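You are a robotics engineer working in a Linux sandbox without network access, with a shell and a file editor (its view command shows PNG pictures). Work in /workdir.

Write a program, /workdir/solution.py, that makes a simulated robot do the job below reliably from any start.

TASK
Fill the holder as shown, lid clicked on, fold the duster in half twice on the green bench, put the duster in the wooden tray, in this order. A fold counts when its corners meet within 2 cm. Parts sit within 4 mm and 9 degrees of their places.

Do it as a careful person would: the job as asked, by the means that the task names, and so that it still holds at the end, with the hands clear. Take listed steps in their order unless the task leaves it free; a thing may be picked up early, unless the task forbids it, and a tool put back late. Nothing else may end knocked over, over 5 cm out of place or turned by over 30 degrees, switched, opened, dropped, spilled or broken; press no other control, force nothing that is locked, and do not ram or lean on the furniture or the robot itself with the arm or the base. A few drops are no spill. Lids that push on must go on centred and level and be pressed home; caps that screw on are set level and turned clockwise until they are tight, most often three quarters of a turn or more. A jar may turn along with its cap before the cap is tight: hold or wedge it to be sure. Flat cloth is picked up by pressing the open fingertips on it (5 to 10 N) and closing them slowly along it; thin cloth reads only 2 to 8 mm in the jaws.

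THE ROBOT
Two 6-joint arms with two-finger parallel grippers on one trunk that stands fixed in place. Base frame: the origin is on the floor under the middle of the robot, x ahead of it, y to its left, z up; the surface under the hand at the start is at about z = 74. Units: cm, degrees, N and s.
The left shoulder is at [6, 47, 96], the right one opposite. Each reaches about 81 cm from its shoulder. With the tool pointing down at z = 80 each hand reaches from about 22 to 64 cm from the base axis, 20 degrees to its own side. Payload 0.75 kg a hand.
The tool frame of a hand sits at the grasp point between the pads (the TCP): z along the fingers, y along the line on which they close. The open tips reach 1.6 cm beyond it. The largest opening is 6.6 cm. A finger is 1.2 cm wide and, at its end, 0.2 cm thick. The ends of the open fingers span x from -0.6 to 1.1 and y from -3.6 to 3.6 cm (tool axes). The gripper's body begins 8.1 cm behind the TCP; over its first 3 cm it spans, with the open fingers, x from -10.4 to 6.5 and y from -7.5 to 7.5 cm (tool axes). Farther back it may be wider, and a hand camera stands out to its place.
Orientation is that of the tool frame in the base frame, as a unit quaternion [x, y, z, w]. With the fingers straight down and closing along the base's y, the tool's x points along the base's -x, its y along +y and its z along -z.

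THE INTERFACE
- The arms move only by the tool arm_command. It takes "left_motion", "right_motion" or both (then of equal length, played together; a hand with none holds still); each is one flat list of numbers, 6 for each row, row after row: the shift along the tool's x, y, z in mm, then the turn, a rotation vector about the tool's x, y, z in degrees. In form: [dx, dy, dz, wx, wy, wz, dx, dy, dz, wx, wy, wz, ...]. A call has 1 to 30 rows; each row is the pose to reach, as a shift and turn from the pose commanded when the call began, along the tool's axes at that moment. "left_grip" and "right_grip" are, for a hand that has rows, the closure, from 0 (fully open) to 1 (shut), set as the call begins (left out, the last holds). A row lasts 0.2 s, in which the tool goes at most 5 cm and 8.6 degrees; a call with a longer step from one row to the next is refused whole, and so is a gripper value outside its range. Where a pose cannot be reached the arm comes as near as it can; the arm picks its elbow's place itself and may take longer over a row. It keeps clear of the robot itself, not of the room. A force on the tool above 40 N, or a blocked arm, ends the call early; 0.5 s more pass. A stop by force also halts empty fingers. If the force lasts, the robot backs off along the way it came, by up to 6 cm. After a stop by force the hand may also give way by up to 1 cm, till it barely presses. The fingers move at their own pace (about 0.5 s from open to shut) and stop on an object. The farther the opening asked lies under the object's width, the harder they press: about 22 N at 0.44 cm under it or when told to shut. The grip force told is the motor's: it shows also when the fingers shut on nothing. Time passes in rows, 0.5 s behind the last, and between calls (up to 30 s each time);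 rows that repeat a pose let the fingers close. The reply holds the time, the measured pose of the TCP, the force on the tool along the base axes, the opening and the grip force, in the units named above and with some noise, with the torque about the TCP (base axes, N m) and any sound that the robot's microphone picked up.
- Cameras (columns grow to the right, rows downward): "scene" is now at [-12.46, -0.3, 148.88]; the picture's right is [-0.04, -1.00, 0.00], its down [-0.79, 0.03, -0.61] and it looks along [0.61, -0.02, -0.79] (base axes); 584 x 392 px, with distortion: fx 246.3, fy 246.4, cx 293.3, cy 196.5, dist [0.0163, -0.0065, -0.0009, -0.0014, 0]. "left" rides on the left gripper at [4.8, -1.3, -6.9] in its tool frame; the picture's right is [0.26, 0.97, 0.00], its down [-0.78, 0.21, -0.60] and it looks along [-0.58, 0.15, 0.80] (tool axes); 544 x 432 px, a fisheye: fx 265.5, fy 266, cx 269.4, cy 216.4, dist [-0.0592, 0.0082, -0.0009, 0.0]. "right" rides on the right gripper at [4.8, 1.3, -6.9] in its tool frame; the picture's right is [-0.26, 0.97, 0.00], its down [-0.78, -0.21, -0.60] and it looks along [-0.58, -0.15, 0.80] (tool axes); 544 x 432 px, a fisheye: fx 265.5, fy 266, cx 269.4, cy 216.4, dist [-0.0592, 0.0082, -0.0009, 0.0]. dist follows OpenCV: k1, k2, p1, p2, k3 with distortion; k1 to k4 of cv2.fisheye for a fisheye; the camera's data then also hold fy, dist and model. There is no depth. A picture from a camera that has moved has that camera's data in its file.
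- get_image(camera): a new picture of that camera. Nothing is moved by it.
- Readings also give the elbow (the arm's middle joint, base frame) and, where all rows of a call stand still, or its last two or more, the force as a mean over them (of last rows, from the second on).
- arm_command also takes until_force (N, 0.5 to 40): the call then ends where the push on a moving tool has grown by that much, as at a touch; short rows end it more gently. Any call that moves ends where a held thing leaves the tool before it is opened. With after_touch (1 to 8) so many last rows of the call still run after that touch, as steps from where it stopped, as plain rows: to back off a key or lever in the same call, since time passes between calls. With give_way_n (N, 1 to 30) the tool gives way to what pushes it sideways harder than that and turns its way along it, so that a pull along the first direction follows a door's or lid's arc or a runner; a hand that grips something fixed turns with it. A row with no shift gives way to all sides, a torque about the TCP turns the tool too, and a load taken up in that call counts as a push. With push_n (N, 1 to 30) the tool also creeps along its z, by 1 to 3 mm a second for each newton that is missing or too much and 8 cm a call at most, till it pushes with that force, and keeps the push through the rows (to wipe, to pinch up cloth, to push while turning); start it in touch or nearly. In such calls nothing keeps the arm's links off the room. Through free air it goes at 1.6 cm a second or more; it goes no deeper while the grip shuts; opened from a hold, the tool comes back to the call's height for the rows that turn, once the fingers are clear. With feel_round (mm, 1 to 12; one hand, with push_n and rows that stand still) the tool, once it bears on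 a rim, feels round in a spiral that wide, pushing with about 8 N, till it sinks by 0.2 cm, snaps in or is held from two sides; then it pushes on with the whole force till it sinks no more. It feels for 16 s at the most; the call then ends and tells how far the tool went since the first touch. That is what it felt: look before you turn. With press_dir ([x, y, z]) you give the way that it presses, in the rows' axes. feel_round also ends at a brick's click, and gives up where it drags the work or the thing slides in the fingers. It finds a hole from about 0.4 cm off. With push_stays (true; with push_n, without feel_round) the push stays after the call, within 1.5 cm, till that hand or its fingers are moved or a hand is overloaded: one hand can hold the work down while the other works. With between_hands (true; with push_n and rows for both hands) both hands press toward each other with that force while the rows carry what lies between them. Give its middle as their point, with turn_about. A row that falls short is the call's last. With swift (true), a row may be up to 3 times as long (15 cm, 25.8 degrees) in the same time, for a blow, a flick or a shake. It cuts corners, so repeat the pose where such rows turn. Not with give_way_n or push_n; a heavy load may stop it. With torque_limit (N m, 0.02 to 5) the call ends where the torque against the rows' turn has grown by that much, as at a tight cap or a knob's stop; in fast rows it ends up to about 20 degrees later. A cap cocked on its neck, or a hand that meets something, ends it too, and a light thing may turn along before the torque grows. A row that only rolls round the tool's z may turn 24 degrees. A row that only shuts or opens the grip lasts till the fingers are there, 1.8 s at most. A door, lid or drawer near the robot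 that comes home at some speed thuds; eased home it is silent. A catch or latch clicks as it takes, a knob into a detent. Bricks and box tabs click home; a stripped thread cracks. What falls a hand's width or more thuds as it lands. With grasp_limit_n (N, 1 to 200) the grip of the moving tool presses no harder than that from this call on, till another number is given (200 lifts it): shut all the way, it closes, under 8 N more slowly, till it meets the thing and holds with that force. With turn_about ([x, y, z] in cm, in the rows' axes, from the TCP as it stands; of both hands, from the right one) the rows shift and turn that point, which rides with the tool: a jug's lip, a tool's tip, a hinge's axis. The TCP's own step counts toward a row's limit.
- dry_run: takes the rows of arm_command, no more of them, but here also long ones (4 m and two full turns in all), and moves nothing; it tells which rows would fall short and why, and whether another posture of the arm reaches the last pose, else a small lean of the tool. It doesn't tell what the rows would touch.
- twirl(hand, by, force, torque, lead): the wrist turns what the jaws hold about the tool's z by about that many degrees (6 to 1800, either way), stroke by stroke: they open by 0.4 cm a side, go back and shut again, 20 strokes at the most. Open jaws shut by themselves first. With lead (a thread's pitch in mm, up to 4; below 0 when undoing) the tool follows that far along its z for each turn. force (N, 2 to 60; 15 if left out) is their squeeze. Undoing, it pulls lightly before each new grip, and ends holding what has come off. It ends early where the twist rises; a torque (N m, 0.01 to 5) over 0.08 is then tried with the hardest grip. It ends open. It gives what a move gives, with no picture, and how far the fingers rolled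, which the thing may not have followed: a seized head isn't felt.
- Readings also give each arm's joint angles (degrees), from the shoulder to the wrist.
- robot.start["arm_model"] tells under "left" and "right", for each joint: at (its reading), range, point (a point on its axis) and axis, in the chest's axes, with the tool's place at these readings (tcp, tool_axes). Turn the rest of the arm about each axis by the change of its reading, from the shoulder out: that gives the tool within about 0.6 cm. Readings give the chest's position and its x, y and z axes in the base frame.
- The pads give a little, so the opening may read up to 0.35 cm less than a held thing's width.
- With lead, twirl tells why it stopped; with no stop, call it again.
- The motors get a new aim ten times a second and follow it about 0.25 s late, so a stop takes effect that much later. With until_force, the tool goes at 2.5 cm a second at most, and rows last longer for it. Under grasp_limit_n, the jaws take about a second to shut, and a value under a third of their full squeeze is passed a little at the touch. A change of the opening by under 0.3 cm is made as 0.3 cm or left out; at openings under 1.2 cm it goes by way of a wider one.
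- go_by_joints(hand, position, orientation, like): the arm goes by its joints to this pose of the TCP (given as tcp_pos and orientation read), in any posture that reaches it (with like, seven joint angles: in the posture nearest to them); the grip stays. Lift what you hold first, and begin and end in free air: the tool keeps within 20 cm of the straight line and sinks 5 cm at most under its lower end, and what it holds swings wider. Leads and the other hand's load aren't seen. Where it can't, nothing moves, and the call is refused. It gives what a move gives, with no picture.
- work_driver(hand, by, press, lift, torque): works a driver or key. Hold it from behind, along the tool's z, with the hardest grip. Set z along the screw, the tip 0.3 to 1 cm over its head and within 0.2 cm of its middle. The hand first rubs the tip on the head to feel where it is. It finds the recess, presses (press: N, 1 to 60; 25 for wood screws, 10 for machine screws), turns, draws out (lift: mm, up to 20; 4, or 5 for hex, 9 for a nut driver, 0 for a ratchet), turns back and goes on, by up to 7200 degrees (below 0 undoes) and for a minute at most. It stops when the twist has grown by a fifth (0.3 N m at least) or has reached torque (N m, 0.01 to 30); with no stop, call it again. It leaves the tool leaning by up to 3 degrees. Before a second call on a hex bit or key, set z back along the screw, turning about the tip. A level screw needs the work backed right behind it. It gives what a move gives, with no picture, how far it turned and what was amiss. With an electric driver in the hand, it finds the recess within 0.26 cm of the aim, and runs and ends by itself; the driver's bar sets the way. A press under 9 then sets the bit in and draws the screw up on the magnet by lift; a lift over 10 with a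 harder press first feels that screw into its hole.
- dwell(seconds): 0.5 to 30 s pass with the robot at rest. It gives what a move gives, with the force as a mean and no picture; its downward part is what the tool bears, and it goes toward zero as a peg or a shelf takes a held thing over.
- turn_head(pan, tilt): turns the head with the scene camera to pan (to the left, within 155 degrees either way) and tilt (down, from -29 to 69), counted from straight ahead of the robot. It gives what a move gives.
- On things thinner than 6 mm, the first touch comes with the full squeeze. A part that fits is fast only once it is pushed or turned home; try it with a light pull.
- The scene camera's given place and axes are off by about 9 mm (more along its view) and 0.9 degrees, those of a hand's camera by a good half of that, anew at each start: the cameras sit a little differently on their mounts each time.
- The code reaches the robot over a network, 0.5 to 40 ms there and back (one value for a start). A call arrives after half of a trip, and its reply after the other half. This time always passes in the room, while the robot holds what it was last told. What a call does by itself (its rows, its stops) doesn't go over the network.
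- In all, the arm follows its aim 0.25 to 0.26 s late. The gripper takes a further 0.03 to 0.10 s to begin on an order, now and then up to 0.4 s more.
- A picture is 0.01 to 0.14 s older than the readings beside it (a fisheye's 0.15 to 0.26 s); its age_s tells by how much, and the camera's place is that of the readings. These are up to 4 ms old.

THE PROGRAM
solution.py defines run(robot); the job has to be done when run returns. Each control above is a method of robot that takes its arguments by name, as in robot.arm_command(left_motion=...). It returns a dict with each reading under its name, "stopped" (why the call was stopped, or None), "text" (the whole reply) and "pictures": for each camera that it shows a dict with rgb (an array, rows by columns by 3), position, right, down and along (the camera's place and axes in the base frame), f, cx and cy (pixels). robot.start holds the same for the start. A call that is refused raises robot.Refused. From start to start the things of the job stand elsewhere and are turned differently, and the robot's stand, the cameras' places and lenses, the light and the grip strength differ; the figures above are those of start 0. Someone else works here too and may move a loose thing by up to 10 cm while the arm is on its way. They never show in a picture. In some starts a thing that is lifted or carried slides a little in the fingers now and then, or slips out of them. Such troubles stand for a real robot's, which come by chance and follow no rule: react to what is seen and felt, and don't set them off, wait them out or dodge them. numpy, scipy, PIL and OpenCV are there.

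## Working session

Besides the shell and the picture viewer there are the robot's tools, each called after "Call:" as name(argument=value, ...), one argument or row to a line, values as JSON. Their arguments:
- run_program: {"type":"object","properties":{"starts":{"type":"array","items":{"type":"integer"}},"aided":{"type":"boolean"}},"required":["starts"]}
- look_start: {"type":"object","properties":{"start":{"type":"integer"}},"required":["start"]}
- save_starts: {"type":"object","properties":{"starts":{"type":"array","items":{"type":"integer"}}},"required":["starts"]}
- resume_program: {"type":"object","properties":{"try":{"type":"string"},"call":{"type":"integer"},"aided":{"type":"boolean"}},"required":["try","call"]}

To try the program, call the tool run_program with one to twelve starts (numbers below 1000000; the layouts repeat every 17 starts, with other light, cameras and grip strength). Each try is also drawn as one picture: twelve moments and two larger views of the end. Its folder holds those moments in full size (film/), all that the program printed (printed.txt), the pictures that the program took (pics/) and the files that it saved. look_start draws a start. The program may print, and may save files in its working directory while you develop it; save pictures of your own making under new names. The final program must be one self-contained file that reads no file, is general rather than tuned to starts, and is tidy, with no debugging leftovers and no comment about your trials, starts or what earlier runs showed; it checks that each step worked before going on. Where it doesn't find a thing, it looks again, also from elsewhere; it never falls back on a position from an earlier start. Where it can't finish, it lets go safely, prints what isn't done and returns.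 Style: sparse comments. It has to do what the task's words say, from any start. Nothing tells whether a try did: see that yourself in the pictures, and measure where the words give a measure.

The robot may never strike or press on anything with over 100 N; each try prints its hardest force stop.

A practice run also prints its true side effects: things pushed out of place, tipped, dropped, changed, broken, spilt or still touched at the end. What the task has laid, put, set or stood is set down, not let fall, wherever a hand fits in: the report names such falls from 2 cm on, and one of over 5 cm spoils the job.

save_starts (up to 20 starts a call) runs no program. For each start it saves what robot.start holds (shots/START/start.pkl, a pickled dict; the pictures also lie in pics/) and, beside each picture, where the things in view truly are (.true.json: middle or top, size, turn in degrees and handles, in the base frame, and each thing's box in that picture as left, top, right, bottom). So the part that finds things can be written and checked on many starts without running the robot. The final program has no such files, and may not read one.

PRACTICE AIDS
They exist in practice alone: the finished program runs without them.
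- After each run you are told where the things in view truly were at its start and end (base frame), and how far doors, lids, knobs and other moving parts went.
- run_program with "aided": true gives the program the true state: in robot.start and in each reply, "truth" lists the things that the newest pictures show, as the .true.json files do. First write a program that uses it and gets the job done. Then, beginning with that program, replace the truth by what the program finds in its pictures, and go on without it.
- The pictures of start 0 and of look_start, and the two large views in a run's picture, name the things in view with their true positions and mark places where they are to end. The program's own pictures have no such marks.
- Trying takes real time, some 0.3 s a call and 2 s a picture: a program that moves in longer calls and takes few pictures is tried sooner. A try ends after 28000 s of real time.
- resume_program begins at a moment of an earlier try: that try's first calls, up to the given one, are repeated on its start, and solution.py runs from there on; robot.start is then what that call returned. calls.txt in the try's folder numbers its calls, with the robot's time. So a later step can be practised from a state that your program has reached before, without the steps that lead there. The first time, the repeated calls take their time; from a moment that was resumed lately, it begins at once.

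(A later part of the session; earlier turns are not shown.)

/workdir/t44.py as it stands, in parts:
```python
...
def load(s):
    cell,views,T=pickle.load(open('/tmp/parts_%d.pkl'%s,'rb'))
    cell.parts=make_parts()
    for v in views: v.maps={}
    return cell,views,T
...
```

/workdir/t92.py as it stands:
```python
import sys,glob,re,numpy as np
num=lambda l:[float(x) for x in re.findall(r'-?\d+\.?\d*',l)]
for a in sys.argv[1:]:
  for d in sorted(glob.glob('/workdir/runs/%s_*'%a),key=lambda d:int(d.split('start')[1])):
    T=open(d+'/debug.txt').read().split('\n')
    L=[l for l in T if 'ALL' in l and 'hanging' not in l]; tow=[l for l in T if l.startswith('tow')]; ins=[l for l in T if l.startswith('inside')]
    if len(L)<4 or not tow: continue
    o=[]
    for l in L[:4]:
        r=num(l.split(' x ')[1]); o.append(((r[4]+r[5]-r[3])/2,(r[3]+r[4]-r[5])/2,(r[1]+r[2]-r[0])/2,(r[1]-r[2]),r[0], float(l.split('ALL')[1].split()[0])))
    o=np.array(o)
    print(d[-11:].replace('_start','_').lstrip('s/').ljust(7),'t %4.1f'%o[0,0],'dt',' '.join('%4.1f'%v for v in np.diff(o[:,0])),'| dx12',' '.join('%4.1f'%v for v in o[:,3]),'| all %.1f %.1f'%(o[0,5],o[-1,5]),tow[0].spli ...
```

Call:
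run_program(
  starts=[0,2,3,4,8,9,12,13,34,36,38,42],
  aided=true,
)

```text
start 0: the program ran to its end; ended at 230 s after 122 calls; force stops 0; side effects: none; picture: runs/147_start0/film.png
truly, at the start (base frame, cm): polish tin middle [42.6, 28.0, 76.1], turned -127.0 degrees; lemon oil bottle middle [49.0, 45.1, 78.7], turned 162.0 degrees; round wax brush middle [49.6, 22.2, 79.6], turned -173.0 degrees; pale filler stick middle [43.6, 42.2, 77.1], turned 76.0 degrees; dark filler stick middle [29.1, 27.3, 77.1], turned -91.0 degrees; red lid middle [39.0, 18.1, 74.6], turned 103.0 degrees; duster middle [49.1, -3.8, 74.0], its own corners [[31.6, 14.1, 74.1], [31.5, -20.2, 74.1], [65.7, -21.0, 74.1], [65.8, 13.4, 74.1]], 100% lying open; green bench top [65.0, -3.0, 74.0], turned -90.0 degrees; wooden tray top [45.5, -36.4, 74.5], turned -105.0 degrees; wooden tray middle [45.5, -36.4, 75.5], turned -105.0 degrees; leaflet middle [80.7, 25.6, 87.3], turned -107.0 degrees
truly, at the end (base frame, cm): polish tin middle [42.6, 28.0, 76.1], turned -127.0 degrees; lemon oil bottle middle [49.0, 45.1, 78.7], turned 162.0 degrees; pale filler stick middle [43.6, 42.2, 77.1], turned 76.0 degrees; dark filler stick middle [29.1, 27.3, 77.1], turned -91.0 degrees; red lid middle [39.0, 18.1, 74.6], turned 103.0 degrees; duster middle [46.6, -35.9, 75.5], its own corners [[54.5, -30.3, 74.6], [56.8, -31.3, 74.7], [57.0, -31.1, 74.6], [54.7, -30.1, 74.7]], 24% lying open; green bench top [65.0, -3.0, 74.0], turned -90.0 degrees; wooden tray top [45.5, -36.4, 74.5], turned -105.0 degrees; wooden tray middle [45.5, -36.4, 75.5], turned -105.0 degrees

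start 2: the program ran to its end; ended at 268 s after 133 calls; force stops 0; side effects: none; picture: runs/147_start2/film.png
truly, at the start (base frame, cm): polish tin middle [53.2, 21.0, 76.1], turned 99.0 degrees; lemon oil bottle middle [38.3, 22.6, 78.7], turned 89.0 degrees; round wax brush middle [40.6, 45.1, 79.6], turned -74.0 degrees; pale filler stick middle [47.9, 21.5, 77.1], turned 169.0 degrees; dark filler stick middle [48.9, 38.5, 77.1], turned 12.0 degrees; red lid middle [37.9, 31.0, 74.6], turned 60.0 degrees; duster middle [56.7, -9.5, 74.0], its own corners [[38.9, 8.1, 74.1], [39.5, -26.3, 74.1], [73.6, -26.3, 74.1], [73.1, 8.0, 74.1]], 100% lying open; green bench top [70.0, -8.0, 74.0], turned -90.0 degrees; wooden tray top [47.2, -46.2, 74.5], turned -80.0 degrees
truly, at the end (base frame, cm): lemon oil bottle middle [38.3, 22.6, 78.7], turned 89.0 degrees; round wax brush middle [40.6, 45.1, 79.6], turned -74.0 degrees; pale filler stick middle [47.9, 21.5, 77.1], turned 169.0 degrees; dark filler stick middle [48.9, 38.5, 77.1], turned 12.0 degrees; red lid middle [37.9, 31.0, 74.6], turned 60.0 degrees; duster middle [44.4, -46.5, 75.0], its own corners [[49.3, -36.0, 74.6], [47.9, -36.0, 74.8], [47.6, -36.4, 74.7], [49.5, -35.8, 74.7]], 26% lying open; wooden tray middle [47.2, -46.2, 75.5], turned -80.0 degrees

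start 3: the program ran to its end; ended at 208 s after 108 calls; force stops 0; side effects: none; picture: runs/147_start3/film.png
truly, at the start (base frame, cm): polish tin middle [36.4, 29.0, 76.1], turned -5.0 degrees; lemon oil bottle middle [26.7, 48.6, 78.7], turned 24.0 degrees; round wax brush middle [24.7, 40.5, 79.6], turned -137.0 degrees; pale filler stick middle [30.2, 33.5, 77.1], turned -83.0 degrees; dark filler stick middle [39.6, 57.8, 77.1], turned -53.0 degrees; red lid middle [27.3, 26.4, 74.6], turned 106.0 degrees; duster middle [39.9, 1.3, 74.0], its own corners [[20.8, 17.4, 74.1], [24.1, -16.8, 74.1], [58.1, -14.1, 74.1], [54.8, 20.0, 74.1]], 100% lying open; green bench top [60.0, 2.0, 74.0], turned -90.0 degrees; wooden tray middle [47.4, -35.8, 75.5], turned -75.0 degrees
truly, at the end (base frame, cm): polish tin middle [36.4, 29.0, 76.1], turned -5.0 degrees; red lid middle [27.3, 26.4, 74.6], turned 106.0 degrees; duster middle [46.3, -34.8, 75.1], its own corners [[51.4, -24.4, 74.6], [49.9, -24.3, 74.9], [50.7, -24.2, 74.8], [50.7, -24.4, 74.7]], 26% lying open; green bench top [60.0, 2.0, 74.0], turned -90.0 degrees; wooden tray top [47.4, -35.8, 74.5], turned -75.0 degrees; wooden tray middle [47.4, -35.8, 75.5], turned -75.0 degrees

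start 4: the program ran to its end; ended at 204 s after 106 calls; force stops 0; side effects: none; picture: runs/147_start4/film.png
truly, at the start (base frame, cm): polish tin middle [45.1, 20.2, 76.1], turned 174.0 degrees; lemon oil bottle middle [28.2, 36.7, 78.7], turned 114.0 degrees; round wax brush middle [55.0, 48.4, 79.6], turned 48.0 degrees; pale filler stick middle [42.3, 38.7, 77.1], turned -110.0 degrees; dark filler stick middle [47.3, 27.7, 77.1], turned 65.0 degrees; red lid middle [36.2, 23.6, 74.6], turned 104.0 degrees; duster middle [43.7, -6.0, 74.0], its own corners [[26.7, 12.4, 74.1], [25.7, -22.0, 74.1], [59.9, -23.5, 74.1], [60.7, 10.7, 74.1]], 100% lying open; green bench top [65.0, -3.0, 74.0], turned -90.0 degrees; wooden tray top [55.1, -39.1, 74.5], turned -94.0 degrees
truly, at the end (base frame, cm): polish tin middle [45.1, 20.2, 76.1], turned 174.0 degrees; round wax brush middle [55.0, 48.4, 79.6], turned 48.0 degrees; pale filler stick middle [42.3, 38.7, 77.1], turned -110.0 degrees; dark filler stick middle [47.3, 27.7, 77.1], turned 65.0 degrees; red lid middle [36.2, 23.6, 74.6], turned 104.0 degrees; duster middle [53.9, -38.2, 75.1], its own corners [[62.3, -30.1, 74.6], [61.4, -30.8, 74.9], [61.3, -29.4, 74.8], [61.3, -29.6, 74.7]], 25% lying open; green bench top [65.0, -3.0, 74.0], turned -90.0 degrees; wooden tray top [55.1, -39.1, 74.5], turned -94.0 degrees; wooden tray middle [55.1, -39.1, 75.5], turned -94.0 degrees

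start 8: the program ran to its end; ended at 200 s after 104 calls; force stops 0; side effects: none; picture: runs/147_start8/film.png
truly, at the start (base frame, cm): polish tin middle [40.7, 20.7, 76.1], turned -104.0 degrees; lemon oil bottle middle [41.3, 39.5, 78.7], turned -97.0 degrees; round wax brush middle [49.6, 29.5, 79.6], turned 103.0 degrees; pale filler stick middle [37.8, 32.3, 77.1], turned 117.0 degrees; dark filler stick middle [56.9, 46.0, 77.1], turned -82.0 degrees; red lid middle [29.5, 40.2, 74.6], turned 76.0 degrees; duster middle [47.6, -4.9, 74.0], its own corners [[30.5, 13.4, 74.1], [29.7, -20.9, 74.1], [63.8, -22.4, 74.1], [64.6, 11.8, 74.1]], 100% lying open; green bench top [65.0, -3.0, 74.0], turned -90.0 degrees; wooden tray top [55.9, -43.3, 74.5], turned -63.0 degrees
truly, at the end (base frame, cm): polish tin middle [40.7, 20.7, 76.1], turned -104.0 degrees; lemon oil bottle middle [41.3, 39.5, 78.7], turned -97.0 degrees; round wax brush middle [49.6, 29.5, 79.6], turned 103.0 degrees; pale filler stick middle [37.8, 32.3, 77.1], turned 117.0 degrees; dark filler stick middle [56.9, 46.0, 77.1], turned -82.0 degrees; duster middle [53.7, -43.6, 74.9], its own corners [[56.8, -32.1, 74.6], [55.6, -33.5, 74.9], [54.8, -32.2, 74.7], [55.3, -32.0, 74.7]], 27% lying open; green bench top [65.0, -3.0, 74.0], turned -90.0 degrees; wooden tray middle [55.9, -43.3, 75.5], turned -63.0 degrees

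start 9: the program ran to its end; ended at 202 s after 102 calls; force stops 0; side effects: none; picture: runs/147_start9/film.png
truly, at the start (base frame, cm): polish tin middle [40.1, 29.4, 76.1], turned 36.0 degrees; lemon oil bottle middle [41.5, 17.8, 78.7], turned 180.0 degrees; round wax brush middle [41.0, 39.8, 79.6], turned -85.0 degrees; pale filler stick middle [32.5, 30.5, 77.1], turned -55.0 degrees; dark filler stick middle [47.7, 43.1, 77.1], turned 42.0 degrees; red lid middle [41.7, 47.8, 74.6], turned 80.0 degrees; duster middle [44.3, -3.4, 74.0], its own corners [[25.5, 13.2, 74.1], [28.0, -21.1, 74.1], [62.2, -19.3, 74.1], [59.7, 15.0, 74.1]], 100% lying open; green bench top [65.0, -3.0, 74.0], turned -90.0 degrees; wooden tray top [55.9, -44.2, 74.5], turned -75.0 degrees
truly, at the end (base frame, cm): polish tin middle [40.1, 29.4, 76.1], turned 36.0 degrees; lemon oil bottle middle [41.5, 17.8, 78.7], turned 180.0 degrees; round wax brush middle [41.0, 39.8, 79.6], turned -85.0 degrees; pale filler stick middle [32.5, 30.5, 77.1], turned -55.0 degrees; dark filler stick middle [47.7, 43.1, 77.1], turned 42.0 degrees; red lid middle [41.7, 47.8, 74.6], turned 80.0 degrees; duster middle [55.0, -44.1, 74.8], its own corners [[60.5, -33.5, 74.6], [60.5, -34.8, 74.9], [59.9, -34.0, 74.8], [59.5, -33.6, 74.7]], 26% lying open; wooden tray middle [55.9, -44.2, 75.5], turned -75.0 degrees

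start 12: the program ran to its end; ended at 193 s after 103 calls; force stops 0; side effects: none; picture: runs/147_start12/film.png
truly, at the start (base frame, cm): polish tin middle [27.4, 36.7, 76.1], turned -134.0 degrees; lemon oil bottle middle [26.7, 26.8, 78.7], turned 75.0 degrees; round wax brush middle [38.6, 44.1, 79.6], turned 120.0 degrees; pale filler stick middle [32.4, 51.0, 77.1], turned -79.0 degrees; dark filler stick middle [37.2, 35.7, 77.1], turned 15.0 degrees; red lid middle [31.7, 19.6, 74.6], turned 16.0 degrees; duster middle [40.2, -0.9, 74.0], its own corners [[23.2, 17.5, 74.1], [22.2, -16.9, 74.1], [56.4, -18.5, 74.1], [57.2, 15.8, 74.1]], 100% lying open; green bench top [60.0, -3.0, 74.0], turned -90.0 degrees; wooden tray top [51.3, -44.4, 74.5], turned -96.0 degrees
truly, at the end (base frame, cm): round wax brush middle [38.6, 44.1, 79.6], turned 120.0 degrees; dark filler stick middle [37.2, 35.7, 77.1], turned 15.0 degrees; red lid middle [31.7, 19.6, 74.6], turned 16.0 degrees; duster middle [50.9, -44.4, 74.8], its own corners [[59.8, -36.0, 74.6], [58.6, -36.3, 74.9], [57.7, -35.6, 74.8], [58.3, -35.6, 74.7]], 26% lying open; green bench top [60.0, -3.0, 74.0], turned -90.0 degrees; wooden tray top [51.3, -44.4, 74.5], turned -96.0 degrees; wooden tray middle [51.3, -44.4, 75.5], turned -96.0 degrees

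start 13: the program ran to its end; ended at 197 s after 102 calls; force stops 0; side effects: none; picture: runs/147_start13/film.png
truly, at the start (base frame, cm): polish tin middle [45.0, 33.1, 76.1], turned -153.0 degrees; lemon oil bottle middle [44.9, 61.3, 78.7], turned 135.0 degrees; round wax brush middle [48.6, 40.9, 79.6], turned -35.0 degrees; pale filler stick middle [49.1, 54.9, 77.1], turned -142.0 degrees; dark filler stick middle [36.3, 27.8, 77.1], turned -67.0 degrees; red lid middle [33.7, 49.2, 74.6], turned 39.0 degrees; duster middle [43.5, 4.9, 74.0], its own corners [[26.9, 23.7, 74.1], [25.1, -10.6, 74.1], [59.2, -13.1, 74.1], [61.0, 21.2, 74.1]], 100% lying open; green bench top [65.0, 7.0, 74.0], turned -90.0 degrees; wooden tray top [48.6, -33.5, 74.5], turned -78.0 degrees; wooden tray middle [48.6, -33.5, 75.5], turned -78.0 degrees
truly, at the end (base frame, cm): polish tin middle [45.0, 33.1, 76.1], turned -153.0 degrees; lemon oil bottle middle [44.9, 61.3, 78.7], turned 135.0 degrees; round wax brush middle [48.6, 40.9, 79.6], turned -35.0 degrees; pale filler stick middle [49.1, 54.9, 77.1], turned -142.0 degrees; dark filler stick middle [36.3, 27.8, 77.1], turned -67.0 degrees; red lid middle [33.7, 49.2, 74.6], turned 39.0 degrees; duster middle [46.9, -32.3, 75.2], its own corners [[51.1, -22.7, 74.6], [50.6, -22.5, 74.9], [52.9, -22.2, 74.6], [53.4, -22.1, 74.6]], 26% lying open; green bench top [65.0, 7.0, 74.0], turned -90.0 degrees; wooden tray top [48.6, -33.5, 74.5], turned -78.0 degrees; wooden tray middle [48.6, -33.5, 75.5], turned -78.0 degrees

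start 34: the program ran to its end; ended at 209 s after 103 calls; force stops 0; side effects: none; picture: runs/147_start34/film.png
truly, at the start (base frame, cm): polish tin middle [42.6, 28.0, 76.1], turned -127.0 degrees; lemon oil bottle middle [49.0, 45.1, 78.7], turned 162.0 degrees; round wax brush middle [49.6, 22.2, 79.6], turned -173.0 degrees; pale filler stick middle [43.6, 42.2, 77.1], turned 76.0 degrees; dark filler stick middle [29.1, 27.3, 77.1], turned -91.0 degrees; red lid middle [39.0, 18.1, 74.6], turned 103.0 degrees; duster middle [49.1, -3.8, 74.0], its own corners [[31.6, 14.1, 74.1], [31.5, -20.2, 74.1], [65.7, -21.0, 74.1], [65.8, 13.4, 74.1]], 100% lying open; green bench top [65.0, -3.0, 74.0], turned -90.0 degrees; wooden tray top [45.5, -36.4, 74.5], turned -105.0 degrees; leaflet middle [80.7, 25.6, 87.3], turned -107.0 degrees
truly, at the end (base frame, cm): polish tin middle [42.6, 28.0, 76.1], turned -127.0 degrees; lemon oil bottle middle [49.0, 45.1, 78.7], turned 162.0 degrees; pale filler stick middle [43.6, 42.2, 77.1], turned 76.0 degrees; dark filler stick middle [29.1, 27.3, 77.1], turned -91.0 degrees; red lid middle [39.0, 18.1, 74.6], turned 103.0 degrees; duster middle [46.9, -37.0, 75.2], its own corners [[56.5, -32.1, 74.6], [55.7, -31.7, 74.9], [57.6, -32.6, 74.8], [57.2, -32.4, 74.7]], 26% lying open; green bench top [65.0, -3.0, 74.0], turned -90.0 degrees; wooden tray top [45.5, -36.4, 74.5], turned -105.0 degrees; wooden tray middle [45.5, -36.4, 75.5], turned -105.0 degrees

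start 36: the program ran to its end; ended at 252 s after 127 calls; force stops 0; side effects: none; picture: runs/147_start36/film.png
truly, at the start (base frame, cm): polish tin middle [53.2, 21.0, 76.1], turned 99.0 degrees; lemon oil bottle middle [38.3, 22.6, 78.7], turned 89.0 degrees; round wax brush middle [40.6, 45.1, 79.6], turned -74.0 degrees; pale filler stick middle [47.9, 21.5, 77.1], turned 169.0 degrees; dark filler stick middle [48.9, 38.5, 77.1], turned 12.0 degrees; red lid middle [37.9, 31.0, 74.6], turned 60.0 degrees; duster middle [56.7, -9.5, 74.0], its own corners [[38.9, 8.1, 74.1], [39.5, -26.3, 74.1], [73.6, -26.3, 74.1], [73.1, 8.0, 74.1]], 100% lying open; green bench top [70.0, -8.0, 74.0], turned -90.0 degrees; wooden tray top [47.2, -46.2, 74.5], turned -80.0 degrees; wooden tray middle [47.2, -46.2, 75.5], turned -80.0 degrees
truly, at the end (base frame, cm): lemon oil bottle middle [38.3, 22.6, 78.7], turned 89.0 degrees; round wax brush middle [40.6, 45.1, 79.6], turned -74.0 degrees; pale filler stick middle [47.9, 21.5, 77.1], turned 169.0 degrees; dark filler stick middle [48.9, 38.5, 77.1], turned 12.0 degrees; red lid middle [37.9, 31.0, 74.6], turned 60.0 degrees; duster middle [47.6, -45.8, 74.9], its own corners [[54.3, -36.4, 74.6], [55.2, -38.4, 74.9], [54.4, -36.3, 74.7], [55.2, -37.9, 74.7]], 26% lying open; wooden tray middle [47.3, -46.2, 75.5], turned -80.0 degrees

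start 38: the program ran to its end; ended at 196 s after 102 calls; force stops 0; side effects: none; picture: runs/147_start38/film.png
truly, at the start (base frame, cm): polish tin middle [45.1, 20.2, 76.1], turned 174.0 degrees; lemon oil bottle middle [28.3, 36.7, 78.7], turned 114.0 degrees; round wax brush middle [55.0, 48.4, 79.6], turned 48.0 degrees; pale filler stick middle [42.3, 38.7, 77.1], turned -110.0 degrees; dark filler stick middle [47.3, 27.7, 77.1], turned 65.0 degrees; red lid middle [36.2, 23.6, 74.6], turned 104.0 degrees; duster middle [43.7, -6.0, 74.0], its own corners [[26.7, 12.4, 74.1], [25.7, -22.0, 74.1], [59.9, -23.6, 74.1], [60.7, 10.7, 74.1]], 100% lying open; green bench top [65.0, -3.0, 74.0], turned -90.0 degrees; wooden tray top [55.1, -39.1, 74.5], turned -94.0 degrees
truly, at the end (base frame, cm): pale filler stick middle [42.3, 38.7, 77.1], turned -110.0 degrees; red lid middle [36.2, 23.6, 74.6], turned 104.0 degrees; duster middle [55.8, -37.5, 75.0], its own corners [[66.2, -32.6, 74.6], [66.0, -34.2, 74.9], [66.7, -32.4, 74.7], [65.4, -32.2, 74.7]], 27% lying open; green bench top [65.0, -3.0, 74.0], turned -90.0 degrees; wooden tray middle [55.1, -39.1, 75.5], turned -94.0 degrees

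start 42: the program ran to its end; ended at 216 s after 109 calls; force stops 0; side effects: none; picture: runs/147_start42/film.png
truly, at the start (base frame, cm): polish tin middle [40.7, 20.7, 76.1], turned -104.0 degrees; lemon oil bottle middle [41.3, 39.5, 78.7], turned -97.0 degrees; round wax brush middle [49.6, 29.5, 79.6], turned 103.0 degrees; pale filler stick middle [37.8, 32.3, 77.1], turned 117.0 degrees; dark filler stick middle [56.9, 46.0, 77.1], turned -82.0 degrees; red lid middle [29.5, 40.2, 74.6], turned 76.0 degrees; duster middle [47.6, -4.9, 74.0], its own corners [[30.5, 13.4, 74.1], [29.7, -20.9, 74.1], [63.8, -22.4, 74.1], [64.6, 11.9, 74.1]], 100% lying open; green bench top [65.0, -3.0, 74.0], turned -90.0 degrees; wooden tray top [55.9, -43.3, 74.5], turned -63.0 degrees
truly, at the end (base frame, cm): pale filler stick middle [37.8, 32.3, 77.1], turned 117.0 degrees; duster middle [55.4, -43.0, 74.9], its own corners [[58.3, -31.2, 74.6], [58.7, -33.7, 74.9], [57.1, -31.6, 74.8], [57.2, -31.6, 74.7]], 26% lying open; wooden tray middle [55.9, -43.3, 75.5], turned -63.0 degrees
```

```bash
cd /workdir; python t90.py 147; python t91.py 146 147 | head -2; python t92.py 147; grep -h "^tow" runs/147_*/debug.txt | cut -d']' -f2- ; grep -c "AGAIN\|SETBACK\|TROUBLE" runs/147_*/debug.txt | grep -v ':0'
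```

```text
147_0   f1 -0.2 -0.4 |  0.8  0.8 band 1.5 heel 0.45/1 pin -0.4  0.0  0.4  0.3 L 30.3 w 0.26 0.18 | H 0.1 -2.7 -2.7 y -0.2 2.3 2.4  | 0.4 0.6 0 y -0.6 3.4 3.4 ALL 4.0
147_2   f1 -0.2 -0.1 |  0.9  0.6 band 1.5 heel 0.50/1 pin  0.2  0.4  0.9  0.4 L 30.1 w 0.36 0.20 | H 0.1 -3.0 -3.0 y -1.3 -2.6 -2.9 z 0 0.5 0.2  | 0.1 -0.2 -0.1 y -1.0 -1.8 -2.2 ALL 2.2
147_3   f1 -0.2 -0.3 |  0.9  0.8 band 1.5 heel 0.45/3 pin  0.3 -0.2  0.9  0.9 L 30.1 w 0.22 0.24 | H 0.5 -2.6 -2.5 y 0.2 -1.7 -0.8  | 0.5 -0.5 -0.3 y 0.5 -0.7 0.3 ALL 1.6
147_4   f1 -0.3  0.0 |  0.7  0.6 band 1.6 heel 0.45/1 pin  0.1  0.2  0.9  0.6 L 30.1 w 0.54 0.24 | H 0.4 -1.4 -1.3 y 0.5 -1.2 -0.9 z 0.3 0.7 -0.1  | 0.4 0.4 -0.2 y 0.8 0.5 0.7 ALL 0.9
147_8   f1 -0.1 -0.1 |  0.9  0.6 band 1.5 heel 0.45/1 pin  0.2  0.3  1.0  0.4 L 30.2 w 0.82 0.26 | H -0.1 -1.6 -1.7 y 0.7 -1.0 -0.7 z 0.4 0.7 -0.1  | 0.6 0.4 -0.2 y 1.2 -0.7 -0.3 ALL 1.9
147_9   f1 -0.3  0.0 |  0.8  0.6 band 1.6 heel 0.50/1 pin  0.2  0.1  0.8  0.9 L 30.2 w 0.68 0.29 | H 0.2 -1.4 -1.1 y 0.4 -0.3 -0.8 z 0.4 1.1 -0.1  | 0.4 1.0 -0.1 y 1.0 1.5 0.9 ALL 1.8
147_12  f1 -0.5 -0.4 |  0.8  0.8 band 1.4 heel 0.60/1 pin  0.0 -0.8  0.6  1.5 L 30.2 w 0.24 0.16 | H 0.9 -0.9 0.1 y 1.0 0.6 -1.0 z 0.3 1.6 -0.3  | 1.0 1.1 -0.4 y 1.0 1.3 -0.1 ALL 2.1
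147_13  f1 -0.2  0.1 |  0.7  0.7 band 1.8 heel 0.30/1 pin  0.8  0.6  0.5  0.8 L 30.2 w 0.23 0.23 | H 0.1 -2.5 -0.7 y -3.5 -4.0 -1.5  | -0.1 -0.8 -0.1 y -3.1 -2.6 -0.2 ALL 3.1
147_34  f1 -0.3 -0.1 |  0.7  0.7 band 1.6 heel 0.45/1 pin  0.0  0.7  0.6  0.3 L 30.0 w 0.24 0.21 | H 0.5 -1.7 -0.8 y -2.1 -2.2 -0.7  | 0.3 -0.1 -0.1 y -1.2 -0.4 0.9 ALL 2.1
147_36  f1 -0.3 -0.4 |  1.0  0.8 band 1.4 heel 0.50/1 pin  0.0 -0.5  1.8  1.1 L 27.1 w 0.27 0.84 | H 0.4 -2.5 -2.7 y -1.0 -2.4 -1.6 z -1.7 -1.2 -1.8  | -1.5 -1.6 -2.0 y -0.6 -1.1 -0.4 ALL 2.0
147_38  f1 -0.3  0.1 |  0.7  0.5 band 1.6 heel 0.45/1 pin  0.3  0.6  0.8  0.4 L 30.2 w 0.25 0.62 | H 0.3 -2.9 -2.3 y 0.4 -0.9 -0.1 z 0.1 0.6 0.1  | 0.1 0.1 -0.2 y 0.9 0.8 1.5 ALL 1.5
147_42  f1 -0.4  0.0 |  0.7  0.6 band 1.5 heel 0.35/1 pin  0.2  0.4  1.0  0.4 L 30.4 w 0.74 0.76 | H 0.4 -3.4 -3.5 y 0.4 -0.8 -0.5 z 0.1 0.7 0  | 0.4 0.3 -0.1 y 1.1 0.3 0.9 ALL 1.2
146 11 again 1 u -2.0 -1.4 -1.2 -1.0 -0.9 -0.3 -0.3 0.3 0.7 0.8 1.3 | t -0.4 -0.1 -0.1 0.0 0.0 0.3 0.6 0.6 0.8 1.4 2.9 | pass 8
147 11 again 1 u -2.8 -1.2 -0.7 -0.3 -0.2 0.1 0.3 0.3 0.4 0.8 1.2 | t -1.5 -1.1 -0.5 -0.4 0.0 0.1 0.1 0.2 0.7 0.7 0.8 | pass 7
147_0   t  3.7 dt -0.1 -1.1  0.0 | dx12  0.6  0.4  0.3  0.2 | all 4.0 2.6 8.28 [(81, 10) -7.44 28.68 | 10.78 [-1.37  1.98] -14.33 1.04
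147_2   t -1.5 dt  0.0 -0.1  0.0 | dx12 -0.1 -0.2 -0.3 -0.2 | all 2.2 2.0 8.68 [(93, 25) -8.76 36.99 | 10.65 [ 0.36 -1.73] 9.43 0.67
147_3   t -0.4 dt  0.0 -0.2  0.0 | dx12 -0.2 -0.3 -0.1 -0.2 | all 1.6 1.5 8.0 [(91, 18) -10.02  27.13 | 9.94 [-0.48 -0.04] 6.49 0.48
147_4   t  0.2 dt  0.0 -0.7  0.0 | dx12  0.6  0.7  1.3  1.4 | all 0.9 1.4 8.31 [(90, 18) -17.82  30.5  | 9.44 [-0.09  1.  ] 7.86 0.68
147_8   t -1.1 dt -0.1  0.1  0.0 | dx12  0.6  0.9  1.5  1.5 | all 1.9 2.0 8.31 [(90, 18) -18.65  34.3  | 9.93 [-0.25 -1.43] 5.53 1.02
147_9   t  0.7 dt -0.1 -0.6 -0.0 | dx12  1.1  1.1  1.0  1.0 | all 1.8 1.6 8.21 [(88, 18) -18.27  35.67 | 9.41 [ 0.57 -0.3 ] 5.24 0.62
147_12  t  0.1 dt -0.1 -0.8 -0.1 | dx12  1.5  1.5  0.7  0.7 | all 2.1 2.1 8.27 [(81, 10) -12.8   36.96 | 9.84 [0.59 0.46] 12.66 0.43
147_13  t  0.1 dt  0.0 -0.6  0.0 | dx12 -0.7 -0.6 -0.5 -0.4 | all 3.1 2.8 8.19 [(89, 18) -11.77  25.52 | 9.97 [-0.61 -0.22] 4.97 0.53
147_34  t  0.8 dt -0.3 -0.8  0.0 | dx12  0.0  0.3 -0.3 -0.3 | all 2.1 2.1 8.06 [(85, 10) -8.15 27.71 | 11.57 [0.29 2.36] -9.96 0.34
147_36  t -0.5 dt  0.2  0.2  0.1 | dx12  0.4  1.4  2.2  2.2 | all 2.0 2.3 8.54 [(86, 25) -8.01 37.99 | 9.34 [0.12 0.87] -5.48 0.51
147_38  t  0.7 dt  0.1  0.0  0.1 | dx12  0.3  0.7  2.0  2.0 | all 1.5 2.1 7.82 [(93, 25) -17.57  30.73 | 11.15 [-1.95  1.18] -19.1 0.16
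147_42  t  0.0 dt  0.0 -0.7  0.1 | dx12  0.4  0.3  2.8  2.7 | all 1.2 2.6 8.26 [(87, 18) -19.11  34.36 | 9.38 [0.8  0.17] 5.33 0.69
 8.28 [(81, 10)] 28.0 [(-10, -5)]
 8.27 [(81, 10)] 28.0 [(-1, -5)]
 8.19 [(89, 18)] 28.0 [(16, 3)]
 8.68 [(93, 25)] 28.0 [(15, 10)]
 8.0 [(91, 18)] 28.0 [(20, 3)]
 8.06 [(85, 10)] 28.0 [(-10, -5)]
 8.54 [(86, 25)] 28.0 [(15, 10)]
 7.82 [(93, 25)] 28.0 [(1, 10)]
 8.31 [(90, 18)] 28.0 [(1, 3)]
 8.26 [(87, 18)] 28.0 [(33, 3)]
 8.31 [(90, 18)] 28.0 [(33, 3)]
 8.21 [(88, 18)] 28.0 [(20, 3)]
runs/147_start0/debug.txt:1
```

```bash
cd /workdir && grep -A12 "^tow" runs/147_start42/debug.txt | head; grep -A4 "^tow" runs/147_start38/debug.txt;  grep -A4 "^tow" runs/147_start9/debug.txt; grep -A4 "^tow" runs/147_start3/debug.txt; python - <<'E'
import pickle,cv2,numpy as np
o=[]
for r in ('147_start42','147_start38','147_start9','147_start3'):
    L=pickle.load(open('/workdir/runs/%s/log.pkl'%r,'rb'))['log']
    P=[p['pictures']['right']['rgb'] for n,k,p in L if n=='get_image' and k['camera']=='right'][-3:]
    S=[p['pictures']['scene']['rgb'] for n,k,p in L if n=='get_image' and k['camera']=='scene'][-1]
    S=cv2.resize(S[100:244,250:431],(544,432),interpolation=2)
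    o.append(np.hstack(P+[S]))
cv2.imwrite('/workdir/pics/a.png',cv2.resize(np.vstack(o)[:,:,::-1],None,fx=.7,fy=.7,interpolation=3))
E
```

```text
tow [37.31 -8.31 74.  ] 8.26 [(87, 18)] 28.0 [(33, 3)]
98 gripped c3 28.1 -1.2 x 0.5 0.3 0 y 1.1 0.3 0.9 ALL 1.2 w 3.29 0.69
101 towed c3 57.3 -31.7 x 0.2 2.7 -0.1 y 1.1 0 -0.1 ALL 2.7
  tray 1.0
108 outline area 305 ext 16.1 16.7 c3 57.2 -31.6 x 0.3 2.6 -0.1 y 1.1 0.1 -0.1 ALL 2.6
inside 9.38 [0.8  0.17] 5.33
time 320.53
tow [37.81 -8.12 74.  ] 7.82 [(93, 25)] 28.0 [(1, 10)]
91 gripped c3 28.1 -1.7 x 0 0.5 -0.2 y 0.8 1.0 1.4 ALL 1.4 w 3.27 0.16
94 towed c3 65.4 -32.2 x 0.1 1.7 -0.3 y 0.9 1.2 1.3 ALL 2.1
  tray 1.0
101 outline area 287 ext 16.7 14.6 c3 65.4 -32.2 x 0.1 1.7 -0.3 y 0.9 1.3 1.3 ALL 2.1
tow [38.06 -8.44 74.  ] 8.21 [(88, 18)] 28.0 [(20, 3)]
91 gripped c3 29.3 -0.6 x 0.5 1.1 0 y 1.0 1.4 0.9 ALL 1.8 w 3.34 0.62
94 towed c3 59.6 -33.7 x 0.1 1.5 0.5 y 0.9 0.6 0.3 ALL 1.7
  tray 1.0
101 outline area 300 ext 16.0 16.6 c3 59.5 -33.6 x 0.2 1.5 0.5 y 1.0 0.6 0.3 ALL 1.6
tow [37.75 -8.56 74.  ] 8.0 [(91, 18)] 28.0 [(20, 3)]
97 gripped c3 28.6 -0.8 x 0.5 -0.5 -0.2 y 0.6 -0.6 0.3 ALL 1.6 w 3.3 0.48
100 towed c3 50.7 -24.4 x 0.3 -0.3 -0.2 y 0.6 -0.7 0.1 ALL 1.5
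  tray 1.0
107 outline area 287 ext 15.2 16.8 c3 50.7 -24.4 x 0.3 -0.4 -0.2 y 0.6 -0.7 0.1 ALL 1.5
```

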